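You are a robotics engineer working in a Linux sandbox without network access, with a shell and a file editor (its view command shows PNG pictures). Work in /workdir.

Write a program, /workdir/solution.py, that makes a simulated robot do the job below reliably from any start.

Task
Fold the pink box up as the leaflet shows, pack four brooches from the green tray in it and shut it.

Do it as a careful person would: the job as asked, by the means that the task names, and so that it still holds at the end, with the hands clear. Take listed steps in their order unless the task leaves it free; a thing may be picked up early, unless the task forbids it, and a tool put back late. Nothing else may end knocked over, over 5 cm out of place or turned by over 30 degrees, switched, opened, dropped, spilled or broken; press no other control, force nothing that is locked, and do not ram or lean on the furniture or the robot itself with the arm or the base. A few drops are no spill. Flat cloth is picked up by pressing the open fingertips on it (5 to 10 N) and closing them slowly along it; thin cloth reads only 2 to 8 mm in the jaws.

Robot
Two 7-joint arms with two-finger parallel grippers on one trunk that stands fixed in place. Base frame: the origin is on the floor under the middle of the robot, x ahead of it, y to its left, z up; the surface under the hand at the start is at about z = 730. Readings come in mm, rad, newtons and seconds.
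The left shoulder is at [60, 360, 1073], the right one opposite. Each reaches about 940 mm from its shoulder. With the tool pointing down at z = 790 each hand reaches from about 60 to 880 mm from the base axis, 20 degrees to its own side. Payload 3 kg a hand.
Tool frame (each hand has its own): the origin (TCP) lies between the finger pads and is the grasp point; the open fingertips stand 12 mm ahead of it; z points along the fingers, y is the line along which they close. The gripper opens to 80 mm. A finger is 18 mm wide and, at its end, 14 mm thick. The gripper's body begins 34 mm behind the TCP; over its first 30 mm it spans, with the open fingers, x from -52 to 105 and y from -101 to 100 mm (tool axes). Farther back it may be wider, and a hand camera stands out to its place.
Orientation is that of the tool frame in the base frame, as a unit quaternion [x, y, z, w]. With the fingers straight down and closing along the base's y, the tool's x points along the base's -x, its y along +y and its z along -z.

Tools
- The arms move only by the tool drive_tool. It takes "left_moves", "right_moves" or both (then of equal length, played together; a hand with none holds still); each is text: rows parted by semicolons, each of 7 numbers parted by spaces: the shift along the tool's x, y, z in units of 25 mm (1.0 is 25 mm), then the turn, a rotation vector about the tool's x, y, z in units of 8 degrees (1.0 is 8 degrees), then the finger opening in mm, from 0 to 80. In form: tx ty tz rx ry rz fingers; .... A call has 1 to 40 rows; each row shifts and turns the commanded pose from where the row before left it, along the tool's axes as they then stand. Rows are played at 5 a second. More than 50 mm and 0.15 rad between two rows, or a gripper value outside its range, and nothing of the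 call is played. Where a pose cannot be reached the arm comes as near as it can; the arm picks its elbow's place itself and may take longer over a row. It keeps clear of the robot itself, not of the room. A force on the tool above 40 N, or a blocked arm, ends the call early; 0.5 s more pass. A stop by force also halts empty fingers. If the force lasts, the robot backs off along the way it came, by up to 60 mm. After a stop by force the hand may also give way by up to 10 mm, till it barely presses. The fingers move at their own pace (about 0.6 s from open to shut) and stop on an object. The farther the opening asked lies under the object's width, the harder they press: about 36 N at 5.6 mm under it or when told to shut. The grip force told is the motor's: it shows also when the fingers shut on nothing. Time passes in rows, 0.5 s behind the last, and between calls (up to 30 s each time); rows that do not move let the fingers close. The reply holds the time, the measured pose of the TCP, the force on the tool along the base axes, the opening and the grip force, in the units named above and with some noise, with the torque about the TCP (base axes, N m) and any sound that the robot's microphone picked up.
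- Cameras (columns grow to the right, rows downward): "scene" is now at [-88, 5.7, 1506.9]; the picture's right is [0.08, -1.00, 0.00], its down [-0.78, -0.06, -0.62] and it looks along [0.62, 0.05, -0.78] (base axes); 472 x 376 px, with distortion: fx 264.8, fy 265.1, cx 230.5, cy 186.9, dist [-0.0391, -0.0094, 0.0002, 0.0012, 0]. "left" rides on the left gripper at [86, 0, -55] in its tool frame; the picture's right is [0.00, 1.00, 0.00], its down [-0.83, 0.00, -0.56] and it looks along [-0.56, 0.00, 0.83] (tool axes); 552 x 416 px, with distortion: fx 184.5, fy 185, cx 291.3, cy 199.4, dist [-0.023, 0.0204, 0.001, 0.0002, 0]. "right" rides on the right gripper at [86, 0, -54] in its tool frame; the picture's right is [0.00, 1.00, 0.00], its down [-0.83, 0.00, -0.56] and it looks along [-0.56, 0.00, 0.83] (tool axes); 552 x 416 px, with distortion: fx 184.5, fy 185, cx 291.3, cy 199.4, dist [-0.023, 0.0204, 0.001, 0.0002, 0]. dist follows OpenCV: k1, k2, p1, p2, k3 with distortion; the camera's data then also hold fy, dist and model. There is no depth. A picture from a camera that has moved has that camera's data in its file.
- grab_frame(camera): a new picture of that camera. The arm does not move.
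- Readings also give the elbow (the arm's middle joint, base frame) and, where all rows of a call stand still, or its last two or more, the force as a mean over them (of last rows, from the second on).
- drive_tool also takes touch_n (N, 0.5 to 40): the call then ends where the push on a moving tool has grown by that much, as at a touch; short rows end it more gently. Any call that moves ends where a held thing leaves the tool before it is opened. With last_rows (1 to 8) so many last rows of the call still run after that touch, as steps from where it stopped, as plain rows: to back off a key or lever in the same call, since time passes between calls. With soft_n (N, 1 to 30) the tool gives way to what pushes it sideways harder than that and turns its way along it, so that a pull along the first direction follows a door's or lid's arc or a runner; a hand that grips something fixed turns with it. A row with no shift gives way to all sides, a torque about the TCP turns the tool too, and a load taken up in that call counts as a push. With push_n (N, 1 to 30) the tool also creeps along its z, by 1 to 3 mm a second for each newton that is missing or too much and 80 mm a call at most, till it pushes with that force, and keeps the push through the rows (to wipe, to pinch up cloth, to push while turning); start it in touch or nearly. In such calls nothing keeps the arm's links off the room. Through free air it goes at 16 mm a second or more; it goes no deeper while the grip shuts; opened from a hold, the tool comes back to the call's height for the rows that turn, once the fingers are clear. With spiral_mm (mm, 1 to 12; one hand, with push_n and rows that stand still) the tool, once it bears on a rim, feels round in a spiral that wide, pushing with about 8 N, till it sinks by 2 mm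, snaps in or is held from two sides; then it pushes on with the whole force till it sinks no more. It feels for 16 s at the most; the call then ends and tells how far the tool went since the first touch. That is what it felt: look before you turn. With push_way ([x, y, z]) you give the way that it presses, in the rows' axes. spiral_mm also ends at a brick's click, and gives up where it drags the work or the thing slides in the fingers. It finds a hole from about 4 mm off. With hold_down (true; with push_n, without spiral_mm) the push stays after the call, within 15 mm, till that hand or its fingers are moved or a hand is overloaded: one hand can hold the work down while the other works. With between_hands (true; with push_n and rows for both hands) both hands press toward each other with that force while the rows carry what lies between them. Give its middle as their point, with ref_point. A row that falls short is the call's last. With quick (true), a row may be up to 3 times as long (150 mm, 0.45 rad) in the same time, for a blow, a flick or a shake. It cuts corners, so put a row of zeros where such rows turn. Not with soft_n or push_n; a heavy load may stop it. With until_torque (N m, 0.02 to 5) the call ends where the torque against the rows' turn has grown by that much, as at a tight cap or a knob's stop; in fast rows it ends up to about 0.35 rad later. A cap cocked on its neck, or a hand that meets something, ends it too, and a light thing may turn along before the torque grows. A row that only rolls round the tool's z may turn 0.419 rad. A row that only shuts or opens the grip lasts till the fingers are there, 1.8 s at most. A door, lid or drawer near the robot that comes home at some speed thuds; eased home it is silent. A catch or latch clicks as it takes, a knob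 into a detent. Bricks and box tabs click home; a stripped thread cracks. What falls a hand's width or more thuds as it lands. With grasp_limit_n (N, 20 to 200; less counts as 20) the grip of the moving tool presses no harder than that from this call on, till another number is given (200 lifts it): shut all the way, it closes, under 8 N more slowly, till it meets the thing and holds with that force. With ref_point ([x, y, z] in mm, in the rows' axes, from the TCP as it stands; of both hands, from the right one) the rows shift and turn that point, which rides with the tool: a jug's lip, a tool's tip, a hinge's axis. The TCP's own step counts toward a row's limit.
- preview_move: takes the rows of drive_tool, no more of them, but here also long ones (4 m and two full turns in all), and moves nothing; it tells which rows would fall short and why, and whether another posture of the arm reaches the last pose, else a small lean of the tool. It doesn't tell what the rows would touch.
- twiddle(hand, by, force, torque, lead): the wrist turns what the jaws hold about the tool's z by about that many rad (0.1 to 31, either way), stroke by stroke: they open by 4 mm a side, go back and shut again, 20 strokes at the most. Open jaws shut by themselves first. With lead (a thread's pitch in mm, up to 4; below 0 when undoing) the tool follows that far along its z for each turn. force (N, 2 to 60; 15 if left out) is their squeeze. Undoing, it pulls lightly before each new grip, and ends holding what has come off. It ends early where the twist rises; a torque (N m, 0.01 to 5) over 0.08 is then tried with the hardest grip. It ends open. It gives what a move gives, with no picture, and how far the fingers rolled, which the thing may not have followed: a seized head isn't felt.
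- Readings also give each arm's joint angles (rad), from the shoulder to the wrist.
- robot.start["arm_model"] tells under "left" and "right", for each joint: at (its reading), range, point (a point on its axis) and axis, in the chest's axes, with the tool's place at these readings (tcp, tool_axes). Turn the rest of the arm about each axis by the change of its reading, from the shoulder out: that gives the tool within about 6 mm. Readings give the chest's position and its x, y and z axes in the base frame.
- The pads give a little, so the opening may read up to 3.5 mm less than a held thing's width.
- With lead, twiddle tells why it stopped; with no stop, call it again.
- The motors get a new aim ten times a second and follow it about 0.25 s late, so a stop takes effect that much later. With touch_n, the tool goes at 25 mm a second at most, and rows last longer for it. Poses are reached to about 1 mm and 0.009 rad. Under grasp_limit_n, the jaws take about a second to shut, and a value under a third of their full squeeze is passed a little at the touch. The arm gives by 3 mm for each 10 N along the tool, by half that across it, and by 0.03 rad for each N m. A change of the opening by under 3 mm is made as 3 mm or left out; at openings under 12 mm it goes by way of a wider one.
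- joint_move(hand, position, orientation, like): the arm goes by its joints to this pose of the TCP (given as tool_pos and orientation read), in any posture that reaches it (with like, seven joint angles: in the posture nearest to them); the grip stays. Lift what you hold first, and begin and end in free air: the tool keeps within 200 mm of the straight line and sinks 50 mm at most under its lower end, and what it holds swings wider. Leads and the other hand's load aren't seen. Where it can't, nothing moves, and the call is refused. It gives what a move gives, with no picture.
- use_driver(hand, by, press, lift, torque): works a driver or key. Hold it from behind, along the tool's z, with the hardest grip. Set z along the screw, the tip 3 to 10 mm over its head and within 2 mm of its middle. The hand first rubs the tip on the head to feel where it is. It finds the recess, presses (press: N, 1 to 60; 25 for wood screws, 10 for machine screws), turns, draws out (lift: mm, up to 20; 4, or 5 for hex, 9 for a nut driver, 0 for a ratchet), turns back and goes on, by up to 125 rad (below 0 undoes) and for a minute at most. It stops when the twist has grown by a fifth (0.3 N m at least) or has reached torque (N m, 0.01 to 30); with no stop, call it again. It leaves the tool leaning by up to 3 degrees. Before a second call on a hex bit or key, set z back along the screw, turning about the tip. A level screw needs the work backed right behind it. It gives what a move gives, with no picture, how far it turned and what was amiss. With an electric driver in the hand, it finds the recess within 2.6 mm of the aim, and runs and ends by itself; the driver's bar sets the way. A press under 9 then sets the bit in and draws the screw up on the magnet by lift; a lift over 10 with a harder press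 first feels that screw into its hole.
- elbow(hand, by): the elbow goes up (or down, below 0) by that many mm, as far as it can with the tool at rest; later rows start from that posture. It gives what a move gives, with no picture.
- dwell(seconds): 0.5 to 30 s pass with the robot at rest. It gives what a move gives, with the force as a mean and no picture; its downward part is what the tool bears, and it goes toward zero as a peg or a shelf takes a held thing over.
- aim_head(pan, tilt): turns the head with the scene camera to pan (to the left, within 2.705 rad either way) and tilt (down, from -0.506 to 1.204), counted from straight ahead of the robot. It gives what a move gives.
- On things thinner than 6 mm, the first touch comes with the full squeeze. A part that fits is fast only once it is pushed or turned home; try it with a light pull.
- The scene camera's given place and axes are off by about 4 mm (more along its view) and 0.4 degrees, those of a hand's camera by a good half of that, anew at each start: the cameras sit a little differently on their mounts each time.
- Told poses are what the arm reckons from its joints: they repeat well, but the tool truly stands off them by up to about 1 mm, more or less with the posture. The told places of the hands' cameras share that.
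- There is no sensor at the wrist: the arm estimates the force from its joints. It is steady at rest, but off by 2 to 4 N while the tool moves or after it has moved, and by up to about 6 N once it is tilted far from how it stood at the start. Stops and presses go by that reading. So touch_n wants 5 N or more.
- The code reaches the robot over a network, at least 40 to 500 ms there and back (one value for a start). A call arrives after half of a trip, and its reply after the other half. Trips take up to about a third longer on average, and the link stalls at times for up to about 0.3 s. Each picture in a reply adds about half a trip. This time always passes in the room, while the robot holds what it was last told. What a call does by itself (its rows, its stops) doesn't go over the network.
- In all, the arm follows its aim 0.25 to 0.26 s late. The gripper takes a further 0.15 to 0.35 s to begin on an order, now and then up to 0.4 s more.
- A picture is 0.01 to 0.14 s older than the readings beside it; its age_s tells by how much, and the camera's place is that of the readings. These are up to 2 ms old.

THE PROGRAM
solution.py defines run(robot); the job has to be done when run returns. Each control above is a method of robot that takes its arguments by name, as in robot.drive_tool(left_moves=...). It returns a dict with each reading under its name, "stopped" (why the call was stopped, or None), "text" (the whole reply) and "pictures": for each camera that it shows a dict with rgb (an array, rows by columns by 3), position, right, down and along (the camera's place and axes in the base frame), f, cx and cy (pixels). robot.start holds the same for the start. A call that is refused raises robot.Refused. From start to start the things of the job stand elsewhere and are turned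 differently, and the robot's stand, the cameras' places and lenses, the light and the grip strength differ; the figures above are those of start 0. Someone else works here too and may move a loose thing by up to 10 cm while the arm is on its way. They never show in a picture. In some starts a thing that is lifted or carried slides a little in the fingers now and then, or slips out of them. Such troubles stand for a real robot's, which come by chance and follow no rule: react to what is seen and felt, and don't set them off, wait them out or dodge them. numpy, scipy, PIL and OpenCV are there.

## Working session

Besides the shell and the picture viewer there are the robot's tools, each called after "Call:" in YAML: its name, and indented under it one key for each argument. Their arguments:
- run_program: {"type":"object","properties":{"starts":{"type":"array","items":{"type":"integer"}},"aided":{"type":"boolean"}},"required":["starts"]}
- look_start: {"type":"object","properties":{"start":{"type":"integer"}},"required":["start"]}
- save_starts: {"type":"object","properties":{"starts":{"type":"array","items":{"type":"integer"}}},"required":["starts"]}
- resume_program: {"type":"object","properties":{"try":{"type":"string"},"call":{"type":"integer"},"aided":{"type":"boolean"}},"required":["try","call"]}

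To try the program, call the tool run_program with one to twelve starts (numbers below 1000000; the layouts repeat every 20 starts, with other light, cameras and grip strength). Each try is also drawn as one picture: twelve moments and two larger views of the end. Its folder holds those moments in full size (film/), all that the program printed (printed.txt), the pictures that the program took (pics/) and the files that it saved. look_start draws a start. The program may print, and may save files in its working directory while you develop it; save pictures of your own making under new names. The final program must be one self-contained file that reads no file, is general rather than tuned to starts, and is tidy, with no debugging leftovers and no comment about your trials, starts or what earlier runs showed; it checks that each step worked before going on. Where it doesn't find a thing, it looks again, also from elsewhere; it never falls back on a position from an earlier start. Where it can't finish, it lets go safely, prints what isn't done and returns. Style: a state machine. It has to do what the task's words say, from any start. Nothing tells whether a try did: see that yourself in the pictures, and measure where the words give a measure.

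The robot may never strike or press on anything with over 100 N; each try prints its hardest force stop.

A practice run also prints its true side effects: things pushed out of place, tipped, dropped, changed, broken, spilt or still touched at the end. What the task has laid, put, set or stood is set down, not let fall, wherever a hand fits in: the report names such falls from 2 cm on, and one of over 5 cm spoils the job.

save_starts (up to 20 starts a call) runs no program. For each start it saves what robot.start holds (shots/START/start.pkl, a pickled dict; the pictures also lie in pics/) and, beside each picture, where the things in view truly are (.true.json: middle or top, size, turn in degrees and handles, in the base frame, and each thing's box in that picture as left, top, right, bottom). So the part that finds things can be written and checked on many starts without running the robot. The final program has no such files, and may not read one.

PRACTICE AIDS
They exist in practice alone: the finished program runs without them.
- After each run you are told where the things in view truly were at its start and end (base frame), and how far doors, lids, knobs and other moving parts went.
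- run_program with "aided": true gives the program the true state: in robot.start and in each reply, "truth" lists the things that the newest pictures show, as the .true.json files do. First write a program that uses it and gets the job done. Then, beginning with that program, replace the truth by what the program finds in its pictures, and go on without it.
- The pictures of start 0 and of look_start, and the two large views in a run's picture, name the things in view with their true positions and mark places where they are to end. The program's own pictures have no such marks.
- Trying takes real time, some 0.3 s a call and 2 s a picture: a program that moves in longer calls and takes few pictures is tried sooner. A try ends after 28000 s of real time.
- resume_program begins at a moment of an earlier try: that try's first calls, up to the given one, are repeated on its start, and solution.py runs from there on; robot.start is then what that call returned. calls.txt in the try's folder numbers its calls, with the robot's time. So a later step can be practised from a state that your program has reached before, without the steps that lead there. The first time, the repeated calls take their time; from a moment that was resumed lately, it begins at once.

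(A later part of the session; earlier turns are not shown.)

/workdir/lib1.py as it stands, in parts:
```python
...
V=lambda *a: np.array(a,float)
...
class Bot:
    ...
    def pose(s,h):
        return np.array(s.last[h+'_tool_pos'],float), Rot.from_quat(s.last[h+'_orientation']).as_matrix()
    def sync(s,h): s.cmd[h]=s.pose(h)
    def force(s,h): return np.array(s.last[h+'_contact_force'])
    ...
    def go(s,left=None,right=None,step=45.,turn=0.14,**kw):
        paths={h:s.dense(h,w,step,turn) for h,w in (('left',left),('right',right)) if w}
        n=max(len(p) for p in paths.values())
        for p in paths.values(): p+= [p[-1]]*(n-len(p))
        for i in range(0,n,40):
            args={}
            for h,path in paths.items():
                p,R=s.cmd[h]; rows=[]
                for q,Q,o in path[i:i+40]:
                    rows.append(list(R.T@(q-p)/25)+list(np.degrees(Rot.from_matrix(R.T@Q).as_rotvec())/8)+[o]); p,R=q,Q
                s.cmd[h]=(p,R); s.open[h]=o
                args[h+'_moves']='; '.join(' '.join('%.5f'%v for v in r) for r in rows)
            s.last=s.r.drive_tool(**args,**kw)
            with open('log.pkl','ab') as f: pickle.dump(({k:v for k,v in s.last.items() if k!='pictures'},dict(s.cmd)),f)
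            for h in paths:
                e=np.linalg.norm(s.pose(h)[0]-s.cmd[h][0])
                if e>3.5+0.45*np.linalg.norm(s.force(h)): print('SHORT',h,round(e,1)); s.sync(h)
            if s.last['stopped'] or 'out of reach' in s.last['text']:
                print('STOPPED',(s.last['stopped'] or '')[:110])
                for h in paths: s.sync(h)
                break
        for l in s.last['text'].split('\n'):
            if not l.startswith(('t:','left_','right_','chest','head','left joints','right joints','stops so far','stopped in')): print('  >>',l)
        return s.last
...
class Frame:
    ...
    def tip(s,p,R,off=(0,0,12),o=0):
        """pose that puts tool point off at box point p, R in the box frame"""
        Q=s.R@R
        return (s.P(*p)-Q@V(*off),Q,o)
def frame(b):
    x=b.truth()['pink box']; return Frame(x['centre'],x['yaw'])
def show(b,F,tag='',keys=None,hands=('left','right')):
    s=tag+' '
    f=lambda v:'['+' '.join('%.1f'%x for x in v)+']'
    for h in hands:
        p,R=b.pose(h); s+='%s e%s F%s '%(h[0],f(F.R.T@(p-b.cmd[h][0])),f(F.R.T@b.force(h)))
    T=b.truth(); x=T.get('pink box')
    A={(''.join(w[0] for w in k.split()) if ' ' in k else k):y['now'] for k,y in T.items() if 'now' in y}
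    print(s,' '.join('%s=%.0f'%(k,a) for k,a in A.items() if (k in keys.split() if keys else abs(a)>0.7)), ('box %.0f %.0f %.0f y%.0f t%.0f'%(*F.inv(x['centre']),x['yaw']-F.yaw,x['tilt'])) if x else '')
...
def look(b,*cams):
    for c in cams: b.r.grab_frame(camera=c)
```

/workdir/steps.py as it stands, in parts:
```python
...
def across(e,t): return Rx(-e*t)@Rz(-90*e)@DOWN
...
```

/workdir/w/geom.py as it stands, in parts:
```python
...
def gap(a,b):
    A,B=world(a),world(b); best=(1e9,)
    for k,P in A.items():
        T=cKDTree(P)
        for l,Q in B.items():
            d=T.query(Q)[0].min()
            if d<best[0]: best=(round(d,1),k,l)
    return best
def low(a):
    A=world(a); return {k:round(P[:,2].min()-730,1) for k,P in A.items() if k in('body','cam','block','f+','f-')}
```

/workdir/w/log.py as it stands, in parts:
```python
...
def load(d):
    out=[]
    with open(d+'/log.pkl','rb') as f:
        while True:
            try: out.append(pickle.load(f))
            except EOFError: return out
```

```bash
cd /workdir; ls w pics runs/002_start0/pics runs/003_start0/pics runs/004_start9/pics | head -120
```

```text
pics:

runs/002_start0/pics:
000_left.json
000_left.png
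000_right.json
000_right.png
000_scene.json
000_scene.png
003_left.json
003_left.png
005_left.json
005_left.png
008_left.json
008_left.png
010_left.json
010_left.png
013_left.json
013_left.png
015_right.json
015_right.png

runs/003_start0/pics:
000_left.json
000_left.png
000_right.json
000_right.png
000_scene.json
000_scene.png
006_right.json
006_right.png
010_right.json
010_right.png
014_right.json
014_right.png
017_right.json
017_right.png
021_right.json
021_right.png

runs/004_start9/pics:
000_left.json
000_left.png
000_right.json
000_right.png
000_scene.json
000_scene.png
021_scene.json
021_scene.png
022_left.json
022_left.png
023_right.json
023_right.png

w:
all0.png
all1.png
geom.py
hand.py
l003.png
l005.png
lay.py
log.py
maps.py
o.png
o2.png
p.sh
s0.png
```

```bash
cd /workdir; python3 -c "
from PIL import Image
for f in ['w/l003.png','w/l005.png','w/o.png','w/o2.png']: print(f,Image.open(f).size)
"
```

```text
w/l003.png (1656, 1248)
w/l005.png (1656, 1248)
w/o.png (1440, 1125)
w/o2.png (1656, 624)
```

View /workdir/w/l005.png

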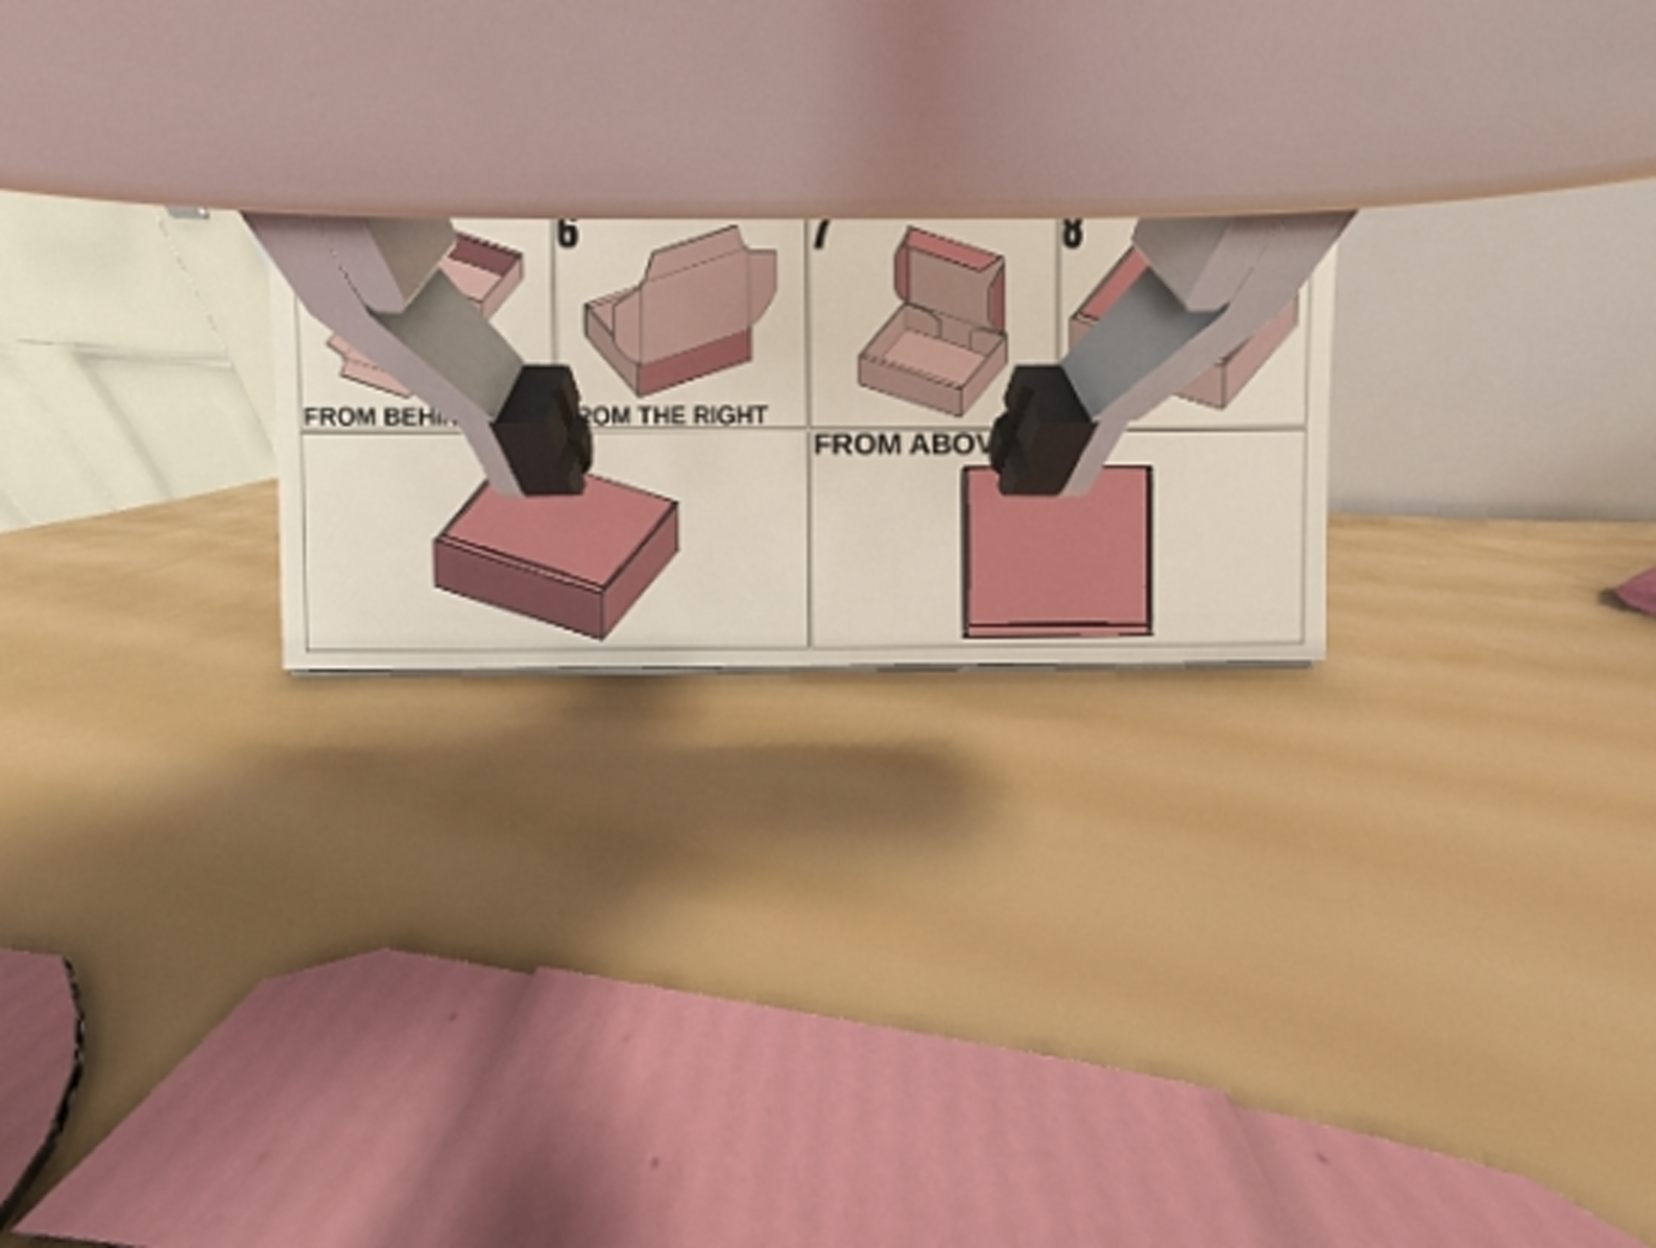

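```bash
cd /workdir; cat >> steps.py <<'E'
def lidhold(b,F,z=-7,v=155):
    RH=across(-1,24)
    return F.tip((0,v,z),RH,(8,0,12))
def wing(b,F,sg,top=6):
    RR=across(1,24); off=(8,-14*sg,11); U=76.7; L=39
    def Q(u,z,v=212): return F.tip((sg*u,v,z),RR,off)
    def P(r,th,dz=0):
        t=np.radians(th); return Q(U+r*np.cos(t)+np.sin(t),1.5+r*np.sin(t)-np.cos(t)+dz)
    b.go(left=[P(L+10,0,80)]); b.go(left=[P(L+10,0,10),P(L+4,0)],step=15)
    b.go(left=[P(L-3,0)],step=2); show(b,F,'pre')
    b.go(left=[P(L-3,t) for t in np.arange(4,61,4)]); show(b,F,'60',hands=['left'])
    b.go(left=[Q(U+34,24),Q(U+30,20),Q(U+10,24),Q(U,26)],step=6); show(b,F,'90',hands=['left'])
    b.go(left=[Q(U-20,26)],step=5); show(b,F,'a',hands=['left'])
    b.go(left=[Q(U-36,top+16)],step=5); show(b,F,'b',hands=['left'])
    b.go(left=[Q(U-40,top+8)],step=3); show(b,F,'c',hands=['left'])
    b.go(left=[Q(U-40,22),Q(U-20,36),Q(U,50),Q(U,80)],step=10); show(b,F,'rel',hands=['left'])
def flap(b,F):
    H=254; L=39.5
    def Q(v,z,t=0): return F.tip((0,v,z),across(1,t),(-9,0,12))
    def P(r,th,dz=0):
        t=np.radians(th); return Q(H+r*np.cos(t)+np.sin(t),1.5+r*np.sin(t)-np.cos(t)+dz-1)
    b.go(left=[P(L+10,0,80)]); b.go(left=[P(L+10,0,10),P(L+4,0)],step=15)
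    b.go(left=[P(L-3,0)],step=2); show(b,F,'pre')
    b.go(left=[P(L-3,t) for t in np.arange(4,61,4)]); show(b,F,'60',hands=['left'])
E
cat > main.py <<'E'
def run(robot):
    b=Bot(robot); F=frame(b); print(F.c,F.yaw)
    b.go(left=[F.tip((60,260,140),across(1,24))],right=[F.tip((0,-20,130),across(-1,24))])
    b.go(right=[lidhold(b,F,90),lidhold(b,F,10)]); b.go(right=[lidhold(b,F)],step=3); show(b,F,'hold')
    wing(b,F,1); wing(b,F,-1); flap(b,F)
    look(b,'left')
E
cat lib1.py steps.py main.py > solution.py
python3 - <<'E'
import sys; sys.path.insert(0,'w')
from geom import *
exec(open('lib1.py').read()); exec(open('steps.py').read())
F=Frame((0,0),0)
h=lidhold(None,F,3)
print(low(h))
for u,z in ((115,0),(76,26),(36,10)):
    print(u,gap(h,F.tip((u,212,z),across(1,24),(8,-14,11))))
for v,z,t in ((294,0,0),(254,26,0),(220,8,10),(220,8,20)):
    print(v,gap(h,F.tip((0,v,z),across(1,t),(-9,0,12))))
E
```

```text
{'f+': np.float64(2.6), 'f-': np.float64(2.6), 'body': np.float64(41.8), 'cam': np.float64(18.8), 'block': np.float64(67.4)}
115 (np.float64(24.3), 'body', 'block')
76 (np.float64(20.6), 'block', 'body')
36 (np.float64(20.0), 'block', 'block')
294 (np.float64(63.2), 'block', 'block')
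254 (np.float64(23.4), 'block', 'block')
220 (np.float64(0.6), 'block', 'block')
220 (np.float64(10.7), 'block', 'block')
```

Call:
resume_program:
  try: "runs/024_start17"
  call: 81
  aided: true

```text
start 17: the program ran to its end; ended at 229 s after 26 calls; force stops 4, the hardest at 40 N; side effects: brooch box lid is still touched; picture: runs/025_start17/film.png
truly, at the start (base frame, mm): pink box middle [526.0, 114.0, 731.0], turned -5.0 degrees; brooch middle [626.0, -287.0, 746.0], turned 38.0 degrees; pink box inside top [526.0, 115.0, 733.0], turned -5.0 degrees; brooch middle [676.0, -232.0, 746.0], turned -42.0 degrees; brooch middle [570.0, -237.0, 746.0], turned 78.0 degrees; brooch middle [620.0, -181.0, 746.0], turned -2.0 degrees; green tray middle [623.0, -234.0, 735.0], turned 138.0 degrees; pink box right side middle [631.0, 104.0, 731.0], turned to -0.0 degrees (shut 90.0, open 0.0); box leaflet middle [878.0, 152.0, 863.0], turned -95.0 degrees; pink box right back ear middle [640.0, 199.0, 731.0], turned to 0.0 degrees (shut 90.0, open 0.0); pink box right front ear middle [622.0, 7.0, 731.0], turned to -0.0 degrees (shut 90.0, open 0.0); pink box back wall middle [534.0, 210.0, 731.0], turned to -0.0 degrees (shut 90.0, open 0.0); pink box right lid wing middle [638.0, 294.0, 731.0], turned to 0.0 degrees (shut 90.0, open 0.0); pink box front wall middle [517.0, 18.0, 731.0], turned to -0.0 degrees (shut 90.0, open 0.0); pink box wall top middle [514.0, -10.0, 731.0], turned to -0.0 degrees (shut 90.0, open 0.0); pink box lid middle [543.0, 300.0, 731.0], turned to 0.0 degrees (shut 90.0, open 0.0)
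truly, at the end (base frame, mm): pink box middle [541.0, 112.0, 732.0], turned -2.0 degrees; pink box inside top [541.0, 114.0, 733.0], turned -2.0 degrees; pink box lid middle [546.0, 300.0, 731.0], turned to 0.0 degrees (shut 90.0, open 0.0); pink box lid flap middle [549.0, 386.0, 732.0], turned to 0.5 degrees (shut 90.0, open 0.0); pink box back wall middle [544.0, 209.0, 732.0], turned to -0.0 degrees (shut 90.0, open 0.0); pink box left lid wing middle [451.0, 305.0, 732.0], turned to 0.4 degrees (shut 90.0, open 0.0); pink box left back ear middle [488.0, 190.0, 756.0], turned to 73.9 degrees (shut 90.0, open 0.0); pink box right back ear middle [599.0, 187.0, 756.0], turned to 73.6 degrees (shut 90.0, open 0.0); pink box right lid wing middle [642.0, 300.0, 732.0], turned to 1.4 degrees (shut 90.0, open 0.0); pink box left side middle [459.0, 115.0, 756.0], turned to 89.0 degrees (shut 90.0, open 0.0); pink box wall top middle [539.0, 44.0, 781.0], turned to 85.7 degrees (shut 90.0, open 0.0); pink box front wall middle [539.0, 41.0, 756.0], turned to 89.4 degrees (shut 90.0, open 0.0); box leaflet middle [878.0, 152.0, 863.0], turned -95.0 degrees
truly, parts that move: pink box right side turns from 90 (shut) to 0 (open) degrees: -0 at the start, -0 to 89.1 on the way, 89 at the end; pink box right back ear turns from 90 (shut) to 0 (open) degrees: 0 at the start, 0 to 73.6 on the way, 73.6 at the end; pink box right front ear turns from 90 (shut) to 0 (open) degrees: -0 at the start, -0 to 90.8 on the way, 89.6 at the end; pink box back wall turns from 90 (shut) to 0 (open) degrees: -0 at the start, -0.1 to -0 on the way, -0 at the end; pink box right lid wing turns from 90 (shut) to 0 (open) degrees: 0 at the start, 0 to 1.5 on the way, 1.4 at the end; pink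 box front wall turns from 90 (shut) to 0 (open) degrees: -0 at the start, -0 to 90.6 on the way, 89.4 at the end; pink box wall top turns from 90 (shut) to 0 (open) degrees: -0 at the start, -0 to 85.7 on the way, 85.7 at the end; pink box lid turns from 90 (shut) to 0 (open) degrees: 0 at the start, 0 to 0.1 on the way, 0 at the end
[536. 117. 730.] -1.0
hold l e[-0.8 -0.5 0.4] F[-0.1 1.3 0.4] r e[0.7 0.4 10.2] F[-3.4 -5.3 15.4]  rbe=74 lbe=74 rs=89 ls=89 iw=93 wt=86 box -0 1 1 y0 t0
STOPPED stopped in row 6 (left hand): the force on the tool passed its limit at 40 N (the readings are from after the 
pre l e[2.2 -0.7 1.4] F[4.4 0.2 3.8] r e[0.8 0.5 10.6] F[-0.0 0.2 0.7]  rbe=74 lbe=74 rs=89 ls=89 iw=93 wt=86 box -1 -0 2 y1 t0
60 l e[-0.1 -0.4 -0.7] F[1.6 0.6 0.0]  rlw=2 rbe=74 lbe=74 rs=89 ls=89 iw=93 wt=86 box -1 -0 2 y1 t0
90 l e[0.4 -0.4 -0.4] F[2.8 0.2 -1.3]  rlw=1 rbe=74 lbe=74 rs=89 ls=89 iw=93 wt=86 box -1 -0 2 y1 t0
a l e[0.2 -0.1 -0.4] F[0.7 1.1 0.3]  rlw=1 rbe=74 lbe=74 rs=89 ls=89 iw=93 wt=86 box -1 -0 2 y1 t0
b l e[-0.1 -0.2 -0.6] F[-0.3 1.3 0.8]  rlw=1 rbe=74 lbe=74 rs=89 ls=89 iw=93 wt=86 box -1 -0 2 y1 t0
c l e[0.2 -0.4 -0.6] F[-1.1 2.1 1.3]  rlw=1 rbe=74 lbe=74 rs=89 ls=89 iw=94 wt=86 box -1 -0 2 y1 t0
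rel l e[0.3 -0.4 -0.1] F[-0.8 2.3 -0.3]  rlw=1 rbe=74 lbe=74 rs=89 ls=89 iw=94 wt=86 box -1 -0 2 y1 t0
STOPPED stopped in row 6 (left hand): the force on the tool passed its limit at 40 N (the readings are from after the 
STOPPED stopped in row 4 (left hand): the force on the tool passed its limit at 40 N (the readings are from after the 
pre l e[0.0 0.0 0.0] F[-0.7 0.5 -0.8] r e[1.0 0.3 10.6] F[0.5 -0.9 0.4]  lbe=74 rbe=74 rlw=1 ls=89 rs=89 iw=94 wt=86 box 3 0 2 y0 t0
60 l e[0.4 0.5 -0.1] F[-1.4 1.1 -0.5]  lbe=74 rbe=74 rlw=1 ls=89 rs=89 iw=94 wt=86 box 4 -1 2 y-1 t0
90 l e[0.2 -0.3 0.3] F[-1.8 1.5 0.1]  lbe=74 rbe=74 rlw=1 ls=89 rs=89 iw=94 wt=86 box 4 0 2 y-1 t0
a l e[0.5 -0.4 -0.4] F[-0.6 0.4 0.4]  lbe=74 rbe=74 rlw=1 ls=89 rs=89 iw=94 wt=86 box 4 0 2 y-1 t0
b l e[-0.1 0.1 -0.1] F[-0.7 1.3 0.5]  lbe=74 rbe=74 rlw=1 ls=89 rs=89 iw=94 wt=86 box 4 0 2 y-1 t0
c l e[0.5 0.2 -0.1] F[-0.4 0.8 0.4]  lbe=74 rbe=74 rlw=1 ls=89 rs=89 iw=94 wt=86 box 4 0 2 y-1 t0
rel l e[0.1 -0.3 -0.1] F[-0.0 1.3 0.2]  lbe=74 rbe=74 rlw=1 ls=89 rs=89 iw=94 wt=86 box 4 0 2 y-1 t0
STOPPED stopped in row 6 (left hand): the force on the tool passed its limit at 40 N (the readings are from after the 
pre l e[0.9 -0.2 1.0] F[0.8 5.2 2.2] r e[1.1 0.4 10.6] F[0.6 -0.6 0.9]  lbe=74 rbe=74 rlw=1 ls=89 rs=89 iw=94 wt=86 box 5 -4 1 y-1 t0
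60 l e[0.3 -0.1 0.1] F[1.0 2.8 -0.1]  lbe=74 rbe=74 rlw=1 ls=89 rs=89 iw=94 wt=86 box 5 -5 2 y-1 t0
```

```bash
cd /workdir; python3 - <<'E'
s=open('steps.py').read()
s=s.replace("b.go(left=[P(L+10,0,80)]); b.go(left=[P(L+10,0,10),P(L+4,0)],step=15)","b.go(left=[P(L+10,0,80),P(L+10,0,10)],step=30); b.go(left=[P(L+4,0)],step=3)")
open('steps.py','w').write(s)
s=open('lib1.py').read()
s=s.replace("""                for h in paths: s.sync(h)
                break""","""                for h in (('left','right') if s.last['stopped'] else paths): s.sync(h)
                break""")
open('lib1.py','w').write(s)
E
cat lib1.py steps.py main.py > solution.py; cat runs/025_start17/calls.txt | tail -28 | head -8
```

```text
80 178.1 s drive_tool
81 178.8 s drive_tool
82 181.8 s drive_tool
83 183.9 s drive_tool
84 185.7 s drive_tool
85 186.8 s drive_tool
86 188.9 s drive_tool
87 190.3 s drive_tool
```

Call:
resume_program:
  try: "runs/024_start17"
  call: 81
  aided: true

```text
start 17: the program ran to its end; ended at 230 s after 26 calls; force stops 1, the hardest at 40 N; side effects: brooch box lid is still touched; picture: runs/026_start17/film.png
truly, at the start (base frame, mm): pink box middle [526.0, 114.0, 731.0], turned -5.0 degrees; brooch middle [626.0, -287.0, 746.0], turned 38.0 degrees; pink box inside top [526.0, 115.0, 733.0], turned -5.0 degrees; brooch middle [676.0, -232.0, 746.0], turned -42.0 degrees; brooch middle [570.0, -237.0, 746.0], turned 78.0 degrees; brooch middle [620.0, -181.0, 746.0], turned -2.0 degrees; green tray middle [623.0, -234.0, 735.0], turned 138.0 degrees; pink box right side middle [631.0, 104.0, 731.0], turned to -0.0 degrees (shut 90.0, open 0.0); box leaflet middle [878.0, 152.0, 863.0], turned -95.0 degrees; pink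 box right back ear middle [640.0, 199.0, 731.0], turned to 0.0 degrees (shut 90.0, open 0.0); pink box right front ear middle [622.0, 7.0, 731.0], turned to -0.0 degrees (shut 90.0, open 0.0); pink box back wall middle [534.0, 210.0, 731.0], turned to -0.0 degrees (shut 90.0, open 0.0); pink box right lid wing middle [638.0, 294.0, 731.0], turned to 0.0 degrees (shut 90.0, open 0.0); pink box front wall middle [517.0, 18.0, 731.0], turned to -0.0 degrees (shut 90.0, open 0.0); pink box wall top middle [514.0, -10.0, 731.0], turned to -0.0 degrees (shut 90.0, open 0.0); pink box lid middle [543.0, 300.0, 731.0], turned to 0.0 degrees (shut 90.0, open 0.0)
truly, at the end (base frame, mm): pink box middle [541.0, 113.0, 731.0], turned -1.0 degrees; pink box inside top [541.0, 115.0, 733.0], turned -1.0 degrees; pink box lid middle [546.0, 300.0, 731.0], turned to 0.0 degrees (shut 90.0, open 0.0); pink box lid flap middle [548.0, 386.0, 732.0], turned to 1.0 degrees (shut 90.0, open 0.0); pink box back wall middle [543.0, 209.0, 731.0], turned to -0.0 degrees (shut 90.0, open 0.0); pink box left lid wing middle [450.0, 305.0, 732.0], turned to 1.4 degrees (shut 90.0, open 0.0); pink box left back ear middle [487.0, 190.0, 756.0], turned to 73.9 degrees (shut 90.0, open 0.0); pink box right lid wing middle [640.0, 301.0, 739.0], turned to 22.9 degrees (shut 90.0, open 0.0); pink box right back ear middle [598.0, 187.0, 756.0], turned to 73.6 degrees (shut 90.0, open 0.0); pink box left side middle [459.0, 115.0, 756.0], turned to 89.0 degrees (shut 90.0, open 0.0); pink box wall top middle [539.0, 44.0, 781.0], turned to 85.7 degrees (shut 90.0, open 0.0); pink box front wall middle [539.0, 41.0, 756.0], turned to 89.4 degrees (shut 90.0, open 0.0); box leaflet middle [878.0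, 152.0, 863.0], turned -95.0 degrees
truly, parts that move: pink box right side turns from 90 (shut) to 0 (open) degrees: -0 at the start, -0 to 89.1 on the way, 89 at the end; pink box right back ear turns from 90 (shut) to 0 (open) degrees: 0 at the start, 0 to 73.6 on the way, 73.6 at the end; pink box right front ear turns from 90 (shut) to 0 (open) degrees: -0 at the start, -0 to 89.6 on the way, 89.6 at the end; pink box back wall turns from 90 (shut) to 0 (open) degrees: -0 at the start, -0.1 to -0 on the way, -0 at the end; pink box right lid wing turns from 90 (shut) to 0 (open) degrees: 0 at the start, 0 to 54.4 on the way, 22.9 at the end; pink box front wall turns from 90 (shut) to 0 (open) degrees: -0 at the start, -0 to 89.4 on the way, 89.4 at the end; pink box wall top turns from 90 (shut) to 0 (open) degrees: -0 at the start, -0 to 85.7 on the way, 85.7 at the end; pink box lid turns from 90 (shut) to 0 (open) degrees: 0 at the start, 0 to 0.2 on the way, 0 at the end
[536. 117. 730.] -1.0
SHORT right 10.3
hold l e[-0.6 -0.5 0.3] F[-0.8 0.3 -0.2] r e[0.0 0.0 0.0] F[-2.1 -2.7 14.1]  rbe=74 lbe=74 rs=89 ls=89 iw=93 box 1 1 1 y0 t0
pre l e[2.8 1.2 2.0] F[11.1 2.7 -0.9] r e[-1.1 0.6 -0.3] F[-4.6 -2.6 14.8]  rlw=1 rbe=74 lbe=74 rs=89 ls=89 iw=93 box 1 2 1 y1 t0
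60 l e[2.4 1.6 2.8] F[8.3 2.9 3.6]  rlw=54 rbe=74 lbe=74 rs=89 ls=89 iw=93 box 1 2 2 y1 t0
90 l e[-0.7 -0.7 -0.0] F[2.5 0.4 -0.9]  rlw=23 rbe=74 lbe=74 rs=89 ls=89 iw=93 box 1 2 2 y1 t0
a l e[-0.9 -0.6 0.8] F[0.8 1.4 -0.8]  rlw=23 rbe=74 lbe=74 rs=89 ls=89 iw=93 box 1 2 2 y1 t0
b l e[-0.9 -0.9 -0.1] F[0.4 1.3 0.7]  rlw=23 rbe=74 lbe=74 rs=89 ls=89 iw=93 box 1 2 2 y1 t0
c l e[-0.5 -0.4 0.5] F[-0.6 1.3 1.0]  rlw=23 rbe=74 lbe=74 rs=89 ls=89 iw=94 box 1 2 2 y1 t0
rel l e[-0.8 -0.6 0.7] F[1.3 1.3 -1.3]  rlw=23 rbe=74 lbe=74 rs=89 ls=89 iw=94 box 1 2 2 y1 t0
SHORT left 6.1
STOPPED stopped in row 3 (left hand): the force on the tool passed its limit at 40 N (the readings are from after the 
pre l e[0.0 0.0 0.0] F[0.1 1.7 0.5] r e[0.0 0.0 0.0] F[1.3 -1.9 2.1]  lbe=74 rbe=74 rlw=23 ls=89 rs=89 iw=94 box 3 1 2 y0 t0
60 l e[0.4 0.1 -0.1] F[-0.6 2.9 -0.2]  llw=1 lbe=74 rbe=74 rlw=23 ls=89 rs=89 iw=94 box 4 0 2 y-1 t0
90 l e[0.2 0.1 -1.1] F[-0.2 0.9 -1.0]  llw=1 lbe=74 rbe=74 rlw=23 ls=89 rs=89 iw=94 box 4 0 2 y-1 t0
a l e[0.1 0.2 -0.6] F[-0.6 1.1 -0.4]  llw=1 lbe=74 rbe=74 rlw=23 ls=89 rs=89 iw=94 box 4 0 2 y-1 t0
b l e[0.0 -0.4 -0.5] F[-1.4 0.1 0.4]  llw=1 lbe=74 rbe=74 rlw=23 ls=89 rs=89 iw=94 box 4 0 2 y-1 t0
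c l e[0.4 -0.1 -0.5] F[-1.0 0.4 0.6]  llw=1 lbe=74 rbe=74 rlw=23 ls=89 rs=89 iw=94 box 4 1 2 y-1 t0
rel l e[0.0 0.4 0.1] F[-0.9 1.9 -1.1]  llw=1 lbe=74 rbe=74 rlw=23 ls=89 rs=89 iw=94 box 4 1 2 y-1 t0
pre l e[0.1 1.2 1.0] F[-0.0 7.9 2.7] r e[-0.2 0.1 -0.1] F[0.2 -1.9 1.1]  llw=1 lbe=74 rlw=23 rbe=74 ls=89 rs=89 iw=94 box 5 -3 1 y-1 t0
60 l e[-0.0 -0.3 -0.2] F[-0.8 4.0 1.0]  lf=1 llw=1 lbe=74 rlw=23 rbe=74 ls=89 rs=89 iw=94 box 5 -4 2 y0 t0
```

```bash
cd /workdir; cat w/log.py; python3 - <<'E'
import sys; sys.path.insert(0,'w')
from log import load
import numpy as np
np.set_printoptions(precision=1,suppress=True,linewidth=200)
L=load('runs/026_start17')
for i,(r,c) in enumerate(L):
    if 12<=i<=16: print(i,r['t'],np.array(r['left_tool_pos']),c['left'][0],r['left_contact_force'],np.round(r['left_joint angles'],2).tolist(),r['stopped'])
print(L[14][0]['text'][:1500])
E
```

```text
import pickle,sys,glob
def load(d):
    out=[]
    with open(d+'/log.pkl','rb') as f:
        while True:
            try: out.append(pickle.load(f))
            except EOFError: return out
12 206.0 [399.8 328.3 754.7] [400.  328.6 753.8] [-1.3, 1.4, 0.8] [-0.45, 0.36, 0.48, 2.7, 1.16, 0.28, -2.72] None
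13 207.5 [405.3 328.  745. ] [406.  328.5 743.8] [0.5, 1.6, 4.3] [-0.41, 0.4, 0.45, 2.67, 1.18, 0.27, -2.74] None
14 208.6 [407.1 327.6 745.1] [413.  328.3 743.8] [0.1, 1.7, 0.5] [-0.4, 0.4, 0.44, 2.67, 1.17, 0.27, -2.74] stopped in row 3 (left hand): the force on the tool passed its limit at 40 N (the readings are from after the stop); the commanded pose is now the measured one
15 212.2 [430.5 328.1 775.4] [430.1 328.  775.5] [-0.5, 2.9, -0.2] [-0.36, 0.3, 0.39, 2.66, 1.01, 0.36, -2.56] None
16 214.8 [449.2 327.8 768.2] [449.  327.7 769.3] [-0.2, 0.9, -1.0] [-0.35, 0.35, 0.37, 2.61, 0.97, 0.36, -2.53] None
t: 208.6
left_tool_pos: [407.1, 327.6, 745.1]
left_orientation: [0.698, 0.685, -0.148, 0.146]
left_contact_force: [0.1, 1.7, 0.5]
left_moment: [-0.13, 0.1, -0.03]
left_opening: 5.7
left_grip_force: 3.9
left_joint angles: [-0.405, 0.401, 0.445, 2.67, 1.169, 0.272, -2.737]
left_elbow: [249.9, 402.9, 1335.1]
right_tool_pos: [538.6, 275.8, 747.7]
right_orientation: [-0.683, 0.699, 0.148, 0.15]
right_contact_force: [1.3, -1.9, 2.1]
right_moment: [0.35, -0.06, -0.05]
right_opening: 0.0
right_grip_force: 21.1
right_joint angles: [0.592, 1.19, 0.426, 1.25, -0.176, 0.445, -0.702]
right_elbow: [307.8, -152.9, 1120.9]
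left joints allow a turn about the tool's z of: [2.618, -4.887]
chest position: [0.1, 0.1, 1073.1]
chest axes: [[1.0, 0.0, 0.0], [0.0, 1.0, 0.0], [0.0, 0.0, 1.0]]
head pan, tilt: [-0.061, 0.866]
stops so far: 2, the hardest at 40 N
stopped in row 3 (left hand): the force on the tool passed its limit at 40 N (the readings are from after the stop); the commanded pose is now the measured one
```

View /workdir/runs/026_start17/film.png

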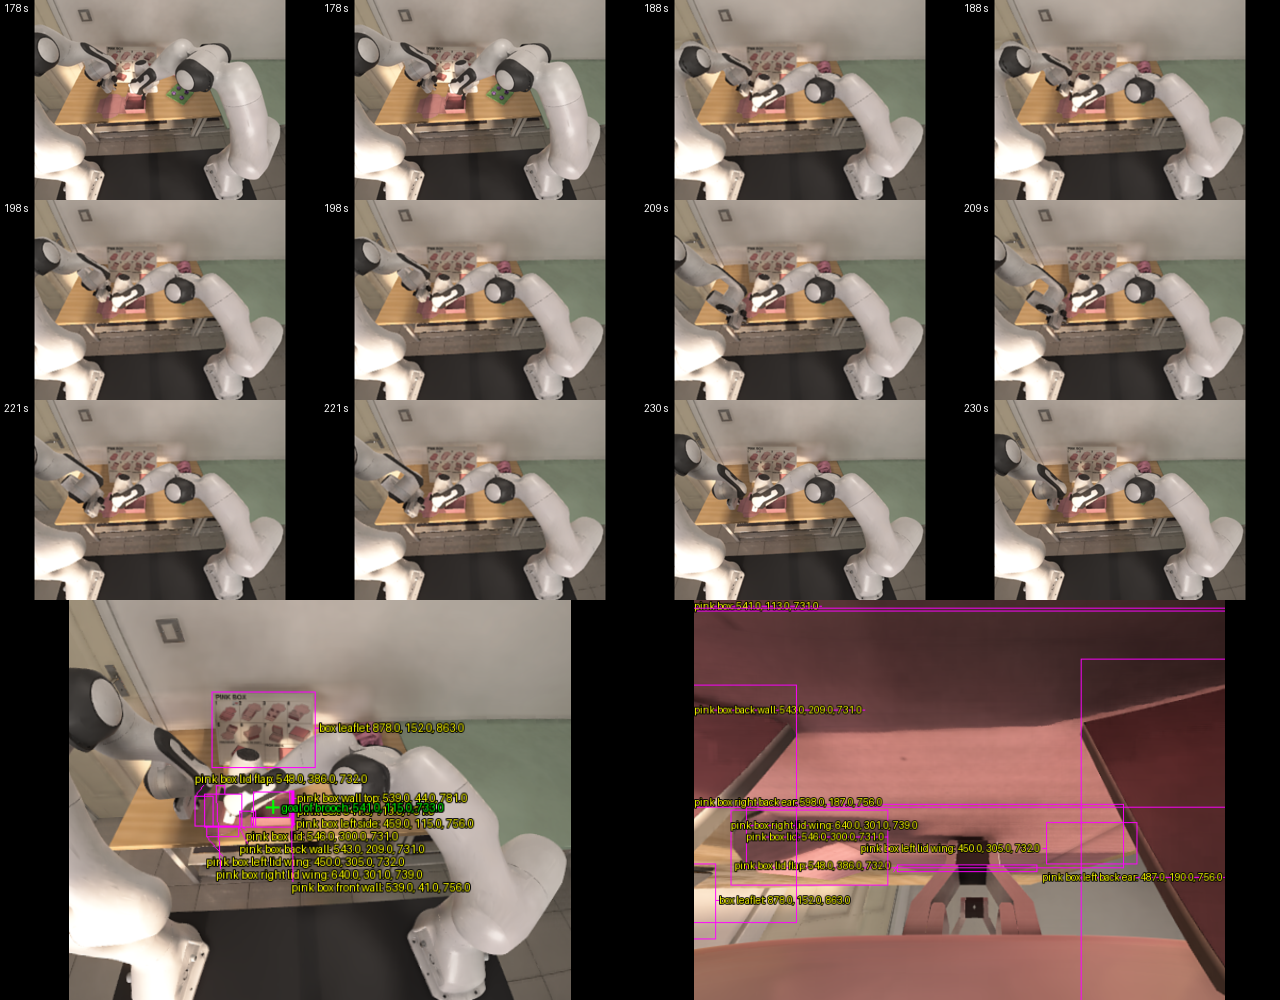

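```bash
cd /workdir; python3 - <<'E'
s=open('steps.py').read()
s=s[:s.index('def wing(')]
s+='''
def crease(b,F,hand,Q,out,L,amax=999,zend=6):
    """Q(a,z,k): pose with the finger's corner a mm outside the hinge, z high; out: outward unit vector (base)"""
    go=lambda w,**k: b.go(**{hand:w},**k)
    err=lambda: b.pose(hand)[0]-b.cmd[hand][0]
    go([Q(L+11,70),Q(L+11,8)],step=30)
    z=0.
    go([Q(L+9,z)],step=3); e0=err(); f0=b.force(hand)
    print('  table',e0,f0)
    a=L+9
    for i in range(14):
        a-=3 if i==0 else 1.5
        go([Q(a,z)],step=1.5)
        de=(err()-e0)@out; df=(b.force(hand)-f0)@out
        print('   a-L %.1f de %.1f df %.1f ez %.1f fz %.1f'%(a-L,de,df,err()[2],b.force(hand)[2]))
        if 0.5*(df+4.5*de)>8: break
    h=a+err()@out-L; pre=err()@out
    print('  hinge',round(h,1),'pre',round(pre,1))
    r=L-max(pre,2.5)
    def P(r,th,dz):
        t=np.radians(th); return Q(h+r*np.cos(t)+np.sin(t),1.5+r*np.sin(t)-1.5*np.cos(t)+dz)
    go([P(r,t,z) for t in np.arange(4,53,4)]); show(b,F,'52',hands=[hand])
    go([P(L+9,48,0),Q(h+L+9,20),Q(h+L+8,3),Q(h+L,3)],step=8); show(b,F,'out',hands=[hand])
    go([P(L-1.5,t,-12) for t in np.arange(24,73,6)]); show(b,F,'72',hands=[hand])
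    zz=0.66*L
    go([Q(h,zz),Q(h-0.5*L,zz)],step=5); show(b,F,'a',hands=[hand])
    go([Q(h-L+3,zz-3)],step=5); show(b,F,'b',hands=[hand])
    for z in np.arange(16,zend-1,-4):
        go([Q(h-L-1,z)],step=3); show(b,F,'z %d'%z,hands=[hand])
    go([Q(h-L-1,22),Q(h-0.5*L,L),Q(h,L+12),Q(h,80)],step=10); show(b,F,'rel',hands=[])
def wing(b,F,sg,zend=8):
    crease(b,F,'left',lambda a,z: F.tip((sg*(76.7+a),212,z-0.5),across(1,24),(9,-14*sg,12)),F.R@V(sg,0,0),39,zend=zend)
def flap(b,F):
    crease(b,F,'left',lambda a,z: F.tip((40,254+a,z-0.5),across(1,np.interp(a,[-30,0],[20,0])),(-9,0,12)),F.R@V(0,1,0),39.5,zend=4)
'''
open('steps.py','w').write(s)
s=open('lib1.py').read()
s=s.replace("e>3.5+0.45*np","e>4+0.8*np")
open('lib1.py','w').write(s)
E
cat > main.py <<'E'
def run(robot):
    b=Bot(robot); F=frame(b); print(F.c,F.yaw)
    b.go(left=[F.tip((60,260,140),across(1,24))],right=[F.tip((0,-20,130),across(-1,24))])
    b.go(right=[lidhold(b,F,90),lidhold(b,F,10)]); b.go(right=[lidhold(b,F)],step=3); show(b,F,'hold')
    wing(b,F,1,12); wing(b,F,-1,12); flap(b,F)
    look(b,'left')
E
cat lib1.py steps.py main.py > solution.py
python3 - <<'E'
import sys; sys.path.insert(0,'w')
from geom import *
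exec(open('lib1.py').read()); exec(open('steps.py').read())
F=Frame((0,0),0)
h=lidhold(None,F,3)
for a,z in ((0,26),(-20,26),(-37,22),(-40,6)):
    print(a,gap(h,F.tip((40,254+a,z),across(1,np.interp(a,[-30,0],[20,0])),(-9,0,12))))
E
```

```text
0 (np.float64(25.4), 'block', 'block')
-20 (np.float64(22.4), 'block', 'block')
-37 (np.float64(14.9), 'block', 'block')
-40 (np.float64(11.6), 'block', 'block')
```

Call:
resume_program:
  try: "runs/024_start17"
  call: 81
  aided: true

```text
start 17: the program ran to its end; ended at 275 s after 69 calls; force stops 5, the hardest at 40 N; side effects: brooch box lid is still touched; picture: runs/027_start17/film.png
truly, at the start (base frame, mm): pink box middle [526.0, 114.0, 731.0], turned -5.0 degrees; brooch middle [626.0, -287.0, 746.0], turned 38.0 degrees; pink box inside top [526.0, 115.0, 733.0], turned -5.0 degrees; brooch middle [676.0, -232.0, 746.0], turned -42.0 degrees; brooch middle [570.0, -237.0, 746.0], turned 78.0 degrees; brooch middle [620.0, -181.0, 746.0], turned -2.0 degrees; green tray middle [623.0, -234.0, 735.0], turned 138.0 degrees; pink box right side middle [631.0, 104.0, 731.0], turned to -0.0 degrees (shut 90.0, open 0.0); box leaflet middle [878.0, 152.0, 863.0], turned -95.0 degrees; pink box right back ear middle [640.0, 199.0, 731.0], turned to 0.0 degrees (shut 90.0, open 0.0); pink box right front ear middle [622.0, 7.0, 731.0], turned to -0.0 degrees (shut 90.0, open 0.0); pink box back wall middle [534.0, 210.0, 731.0], turned to -0.0 degrees (shut 90.0, open 0.0); pink box right lid wing middle [638.0, 294.0, 731.0], turned to 0.0 degrees (shut 90.0, open 0.0); pink box front wall middle [517.0, 18.0, 731.0], turned to -0.0 degrees (shut 90.0, open 0.0); pink box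 wall top middle [514.0, -10.0, 731.0], turned to -0.0 degrees (shut 90.0, open 0.0); pink box lid middle [543.0, 300.0, 731.0], turned to 0.0 degrees (shut 90.0, open 0.0)
truly, at the end (base frame, mm): pink box middle [544.0, 98.0, 732.0], turned -5.0 degrees; pink box inside top [544.0, 100.0, 733.0], turned -5.0 degrees; pink box lid middle [559.0, 284.0, 731.0], turned to 0.0 degrees (shut 90.0, open 0.0); pink box left lid wing middle [464.0, 295.0, 732.0], turned to 0.7 degrees (shut 90.0, open 0.0); pink box back wall middle [552.0, 194.0, 732.0], turned to -0.0 degrees (shut 90.0, open 0.0); pink box lid flap middle [566.0, 371.0, 732.0], turned to 0.5 degrees (shut 90.0, open 0.0); pink box right lid wing middle [637.0, 281.0, 750.0], turned to 86.7 degrees (shut 90.0, open 0.0); pink box left back ear middle [495.0, 178.0, 756.0], turned to 73.9 degrees (shut 90.0, open 0.0); pink box left side middle [462.0, 104.0, 756.0], turned to 89.0 degrees (shut 90.0, open 0.0); pink box wall top middle [538.0, 29.0, 781.0], turned to 85.6 degrees (shut 90.0, open 0.0); pink box front wall middle [538.0, 26.0, 756.0], turned to 89.4 degrees (shut 90.0, open 0.0); box leaflet middle [878.0, 152.0, 863.0], turned -95.0 degrees
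truly, parts that move: pink box right side turns from 90 (shut) to 0 (open) degrees: -0 at the start, -0 to 89.1 on the way, 89 at the end; pink box right back ear turns from 90 (shut) to 0 (open) degrees: 0 at the start, 0 to 73.6 on the way, 73.6 at the end; pink box right front ear turns from 90 (shut) to 0 (open) degrees: -0 at the start, -0 to 89.6 on the way, 89.6 at the end; pink box back wall turns from 90 (shut) to 0 (open) degrees: -0 at the start, -0.1 to -0 on the way, -0 at the end; pink box right lid wing turns from 90 (shut) to 0 (open) degrees: 0 at the start, 0 to 166.6 on the way, 86.7 at the end; pink box front wall turns from 90 (shut) to 0 (open) degrees: -0 at the start, -0 to 89.4 on the way, 89.4 at the end; pink box wall top turns from 90 (shut) to 0 (open) degrees: -0 at the start, -0 to 85.7 on the way, 85.6 at the end; pink box lid turns from 90 (shut) to 0 (open) degrees: 0 at the start, 0 to 0.1 on the way, 0 at the end
 limit at 40 N (the readings are from after the 
   a-L -13.5 de 0.0 df 0.3 ez 0.0 fz 0.2
  hinge -13.5 pre 0.0
52 l e[-0.2 -0.1 -0.2] F[-0.8 1.4 -0.6]  llw=1 lbe=74 rlw=87 rbe=74 ls=89 rs=89 iw=94 box 9 -1 2 y-3 t0
out l e[0.2 -0.2 0.2] F[0.9 1.4 0.0]  llw=1 lbe=74 rlw=87 rbe=74 ls=89 rs=89 iw=94 box 9 -1 2 y-3 t0
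72 l e[-0.1 -0.2 0.2] F[-0.3 1.8 -1.2]  llw=1 lbe=74 rlw=87 rbe=74 ls=89 rs=89 iw=94 box 9 -1 2 y-3 t0
a l e[0.4 0.3 0.0] F[-0.7 0.9 0.4]  llw=1 lbe=74 rlw=87 rbe=74 ls=89 rs=89 iw=94 box 9 -1 2 y-3 t0
b l e[0.1 -0.1 0.0] F[-2.0 2.7 0.7]  llw=1 lbe=74 rlw=87 rbe=74 ls=89 rs=89 iw=94 box 10 -1 1 y-3 t0
z 16 l e[-0.4 -0.5 0.2] F[-0.7 2.4 -0.3]  llw=1 lbe=74 rlw=87 rbe=74 ls=89 rs=89 iw=94 box 10 -1 2 y-3 t0
z 12 l e[-0.3 -0.1 0.1] F[-0.1 1.3 1.2]  llw=1 lbe=74 rlw=87 rbe=74 ls=89 rs=89 iw=94 box 10 -1 2 y-3 t0
rel  llw=1 lbe=74 rlw=87 rbe=74 ls=89 rs=89 iw=94 box 10 -1 2 y-3 t0
  table [0.2 0.5 1.2] [-0.1  1.6  3.7]
   a-L 6.0 de 1.5 df 3.4 ez 1.1 fz 4.6
   a-L 4.5 de 0.5 df 3.5 ez 1.2 fz 5.6
   a-L 3.0 de 1.4 df 5.0 ez 1.1 fz 5.8
   a-L 1.5 de 0.7 df 5.2 ez 1.0 fz 5.5
   a-L 0.0 de 0.4 df 4.7 ez 1.1 fz 4.8
   a-L -1.5 de 1.1 df 5.3 ez 1.0 fz 6.1
   a-L -3.0 de 0.7 df 5.1 ez 1.2 fz 4.0
   a-L -4.5 de 1.1 df 2.1 ez 1.1 fz 0.4
   a-L -6.0 de 1.1 df 5.4 ez 1.0 fz 4.8
   a-L -7.5 de 0.7 df 4.8 ez 1.1 fz 5.3
   a-L -9.0 de 1.6 df 4.2 ez 1.1 fz 4.2
   a-L -10.5 de 1.4 df 5.4 ez 1.0 fz 5.3
   a-L -12.0 de 1.3 df 5.0 ez 1.1 fz 3.8
   a-L -13.5 de 0.8 df 4.5 ez 1.0 fz 5.1
  hinge -12.2 pre 1.3
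52 l e[-0.6 0.2 0.1] F[0.5 0.9 -0.5]  llw=1 rlw=87 lbe=74 rbe=74 ls=89 rs=89 iw=94 box 9 -16 2 y-3 t0
out l e[-0.6 0.1 -0.8] F[1.2 4.0 0.0]  llw=1 rlw=87 lbe=74 rbe=74 ls=89 rs=89 iw=94 box 9 -16 2 y-3 t0
72 l e[-0.5 -0.1 -0.5] F[2.1 4.6 -1.0]  llw=1 rlw=87 lbe=74 rbe=74 ls=89 rs=89 iw=94 box 8 -19 1 y-4 t0
a l e[-0.7 -0.1 -1.0] F[-0.0 1.5 1.1]  llw=1 rlw=87 lbe=74 rbe=74 ls=89 rs=89 iw=94 box 8 -19 1 y-4 t0
b l e[-0.2 0.2 -0.2] F[1.2 2.0 -0.5]  rlw=87 llw=1 lbe=74 rbe=74 ls=89 rs=89 iw=94 box 8 -19 2 y-4 t0
z 16 l e[-0.3 -0.1 -0.6] F[0.9 2.8 0.7]  rlw=87 llw=1 lbe=74 rbe=74 ls=89 rs=89 iw=94 box 8 -19 2 y-4 t0
z 12 l e[-0.2 0.1 -0.4] F[0.3 1.8 0.8]  rlw=87 llw=1 lbe=74 rbe=74 ls=89 rs=89 iw=94 box 8 -19 2 y-4 t0
z 8 l e[-0.0 0.2 2.0] F[-1.1 1.7 6.2]  rlw=87 lbe=74 rbe=74 ls=89 rs=89 iw=94 box 8 -19 2 y-4 t0
z 4 l e[-0.0 0.2 5.7] F[-5.1 1.0 16.4]  rlw=87 lbe=74 rbe=74 ls=89 rs=89 iw=94 box 8 -19 2 y-4 t0
rel  rlw=87 lbe=74 rbe=74 ls=89 rs=89 iw=94 box 8 -19 2 y-4 t0
```

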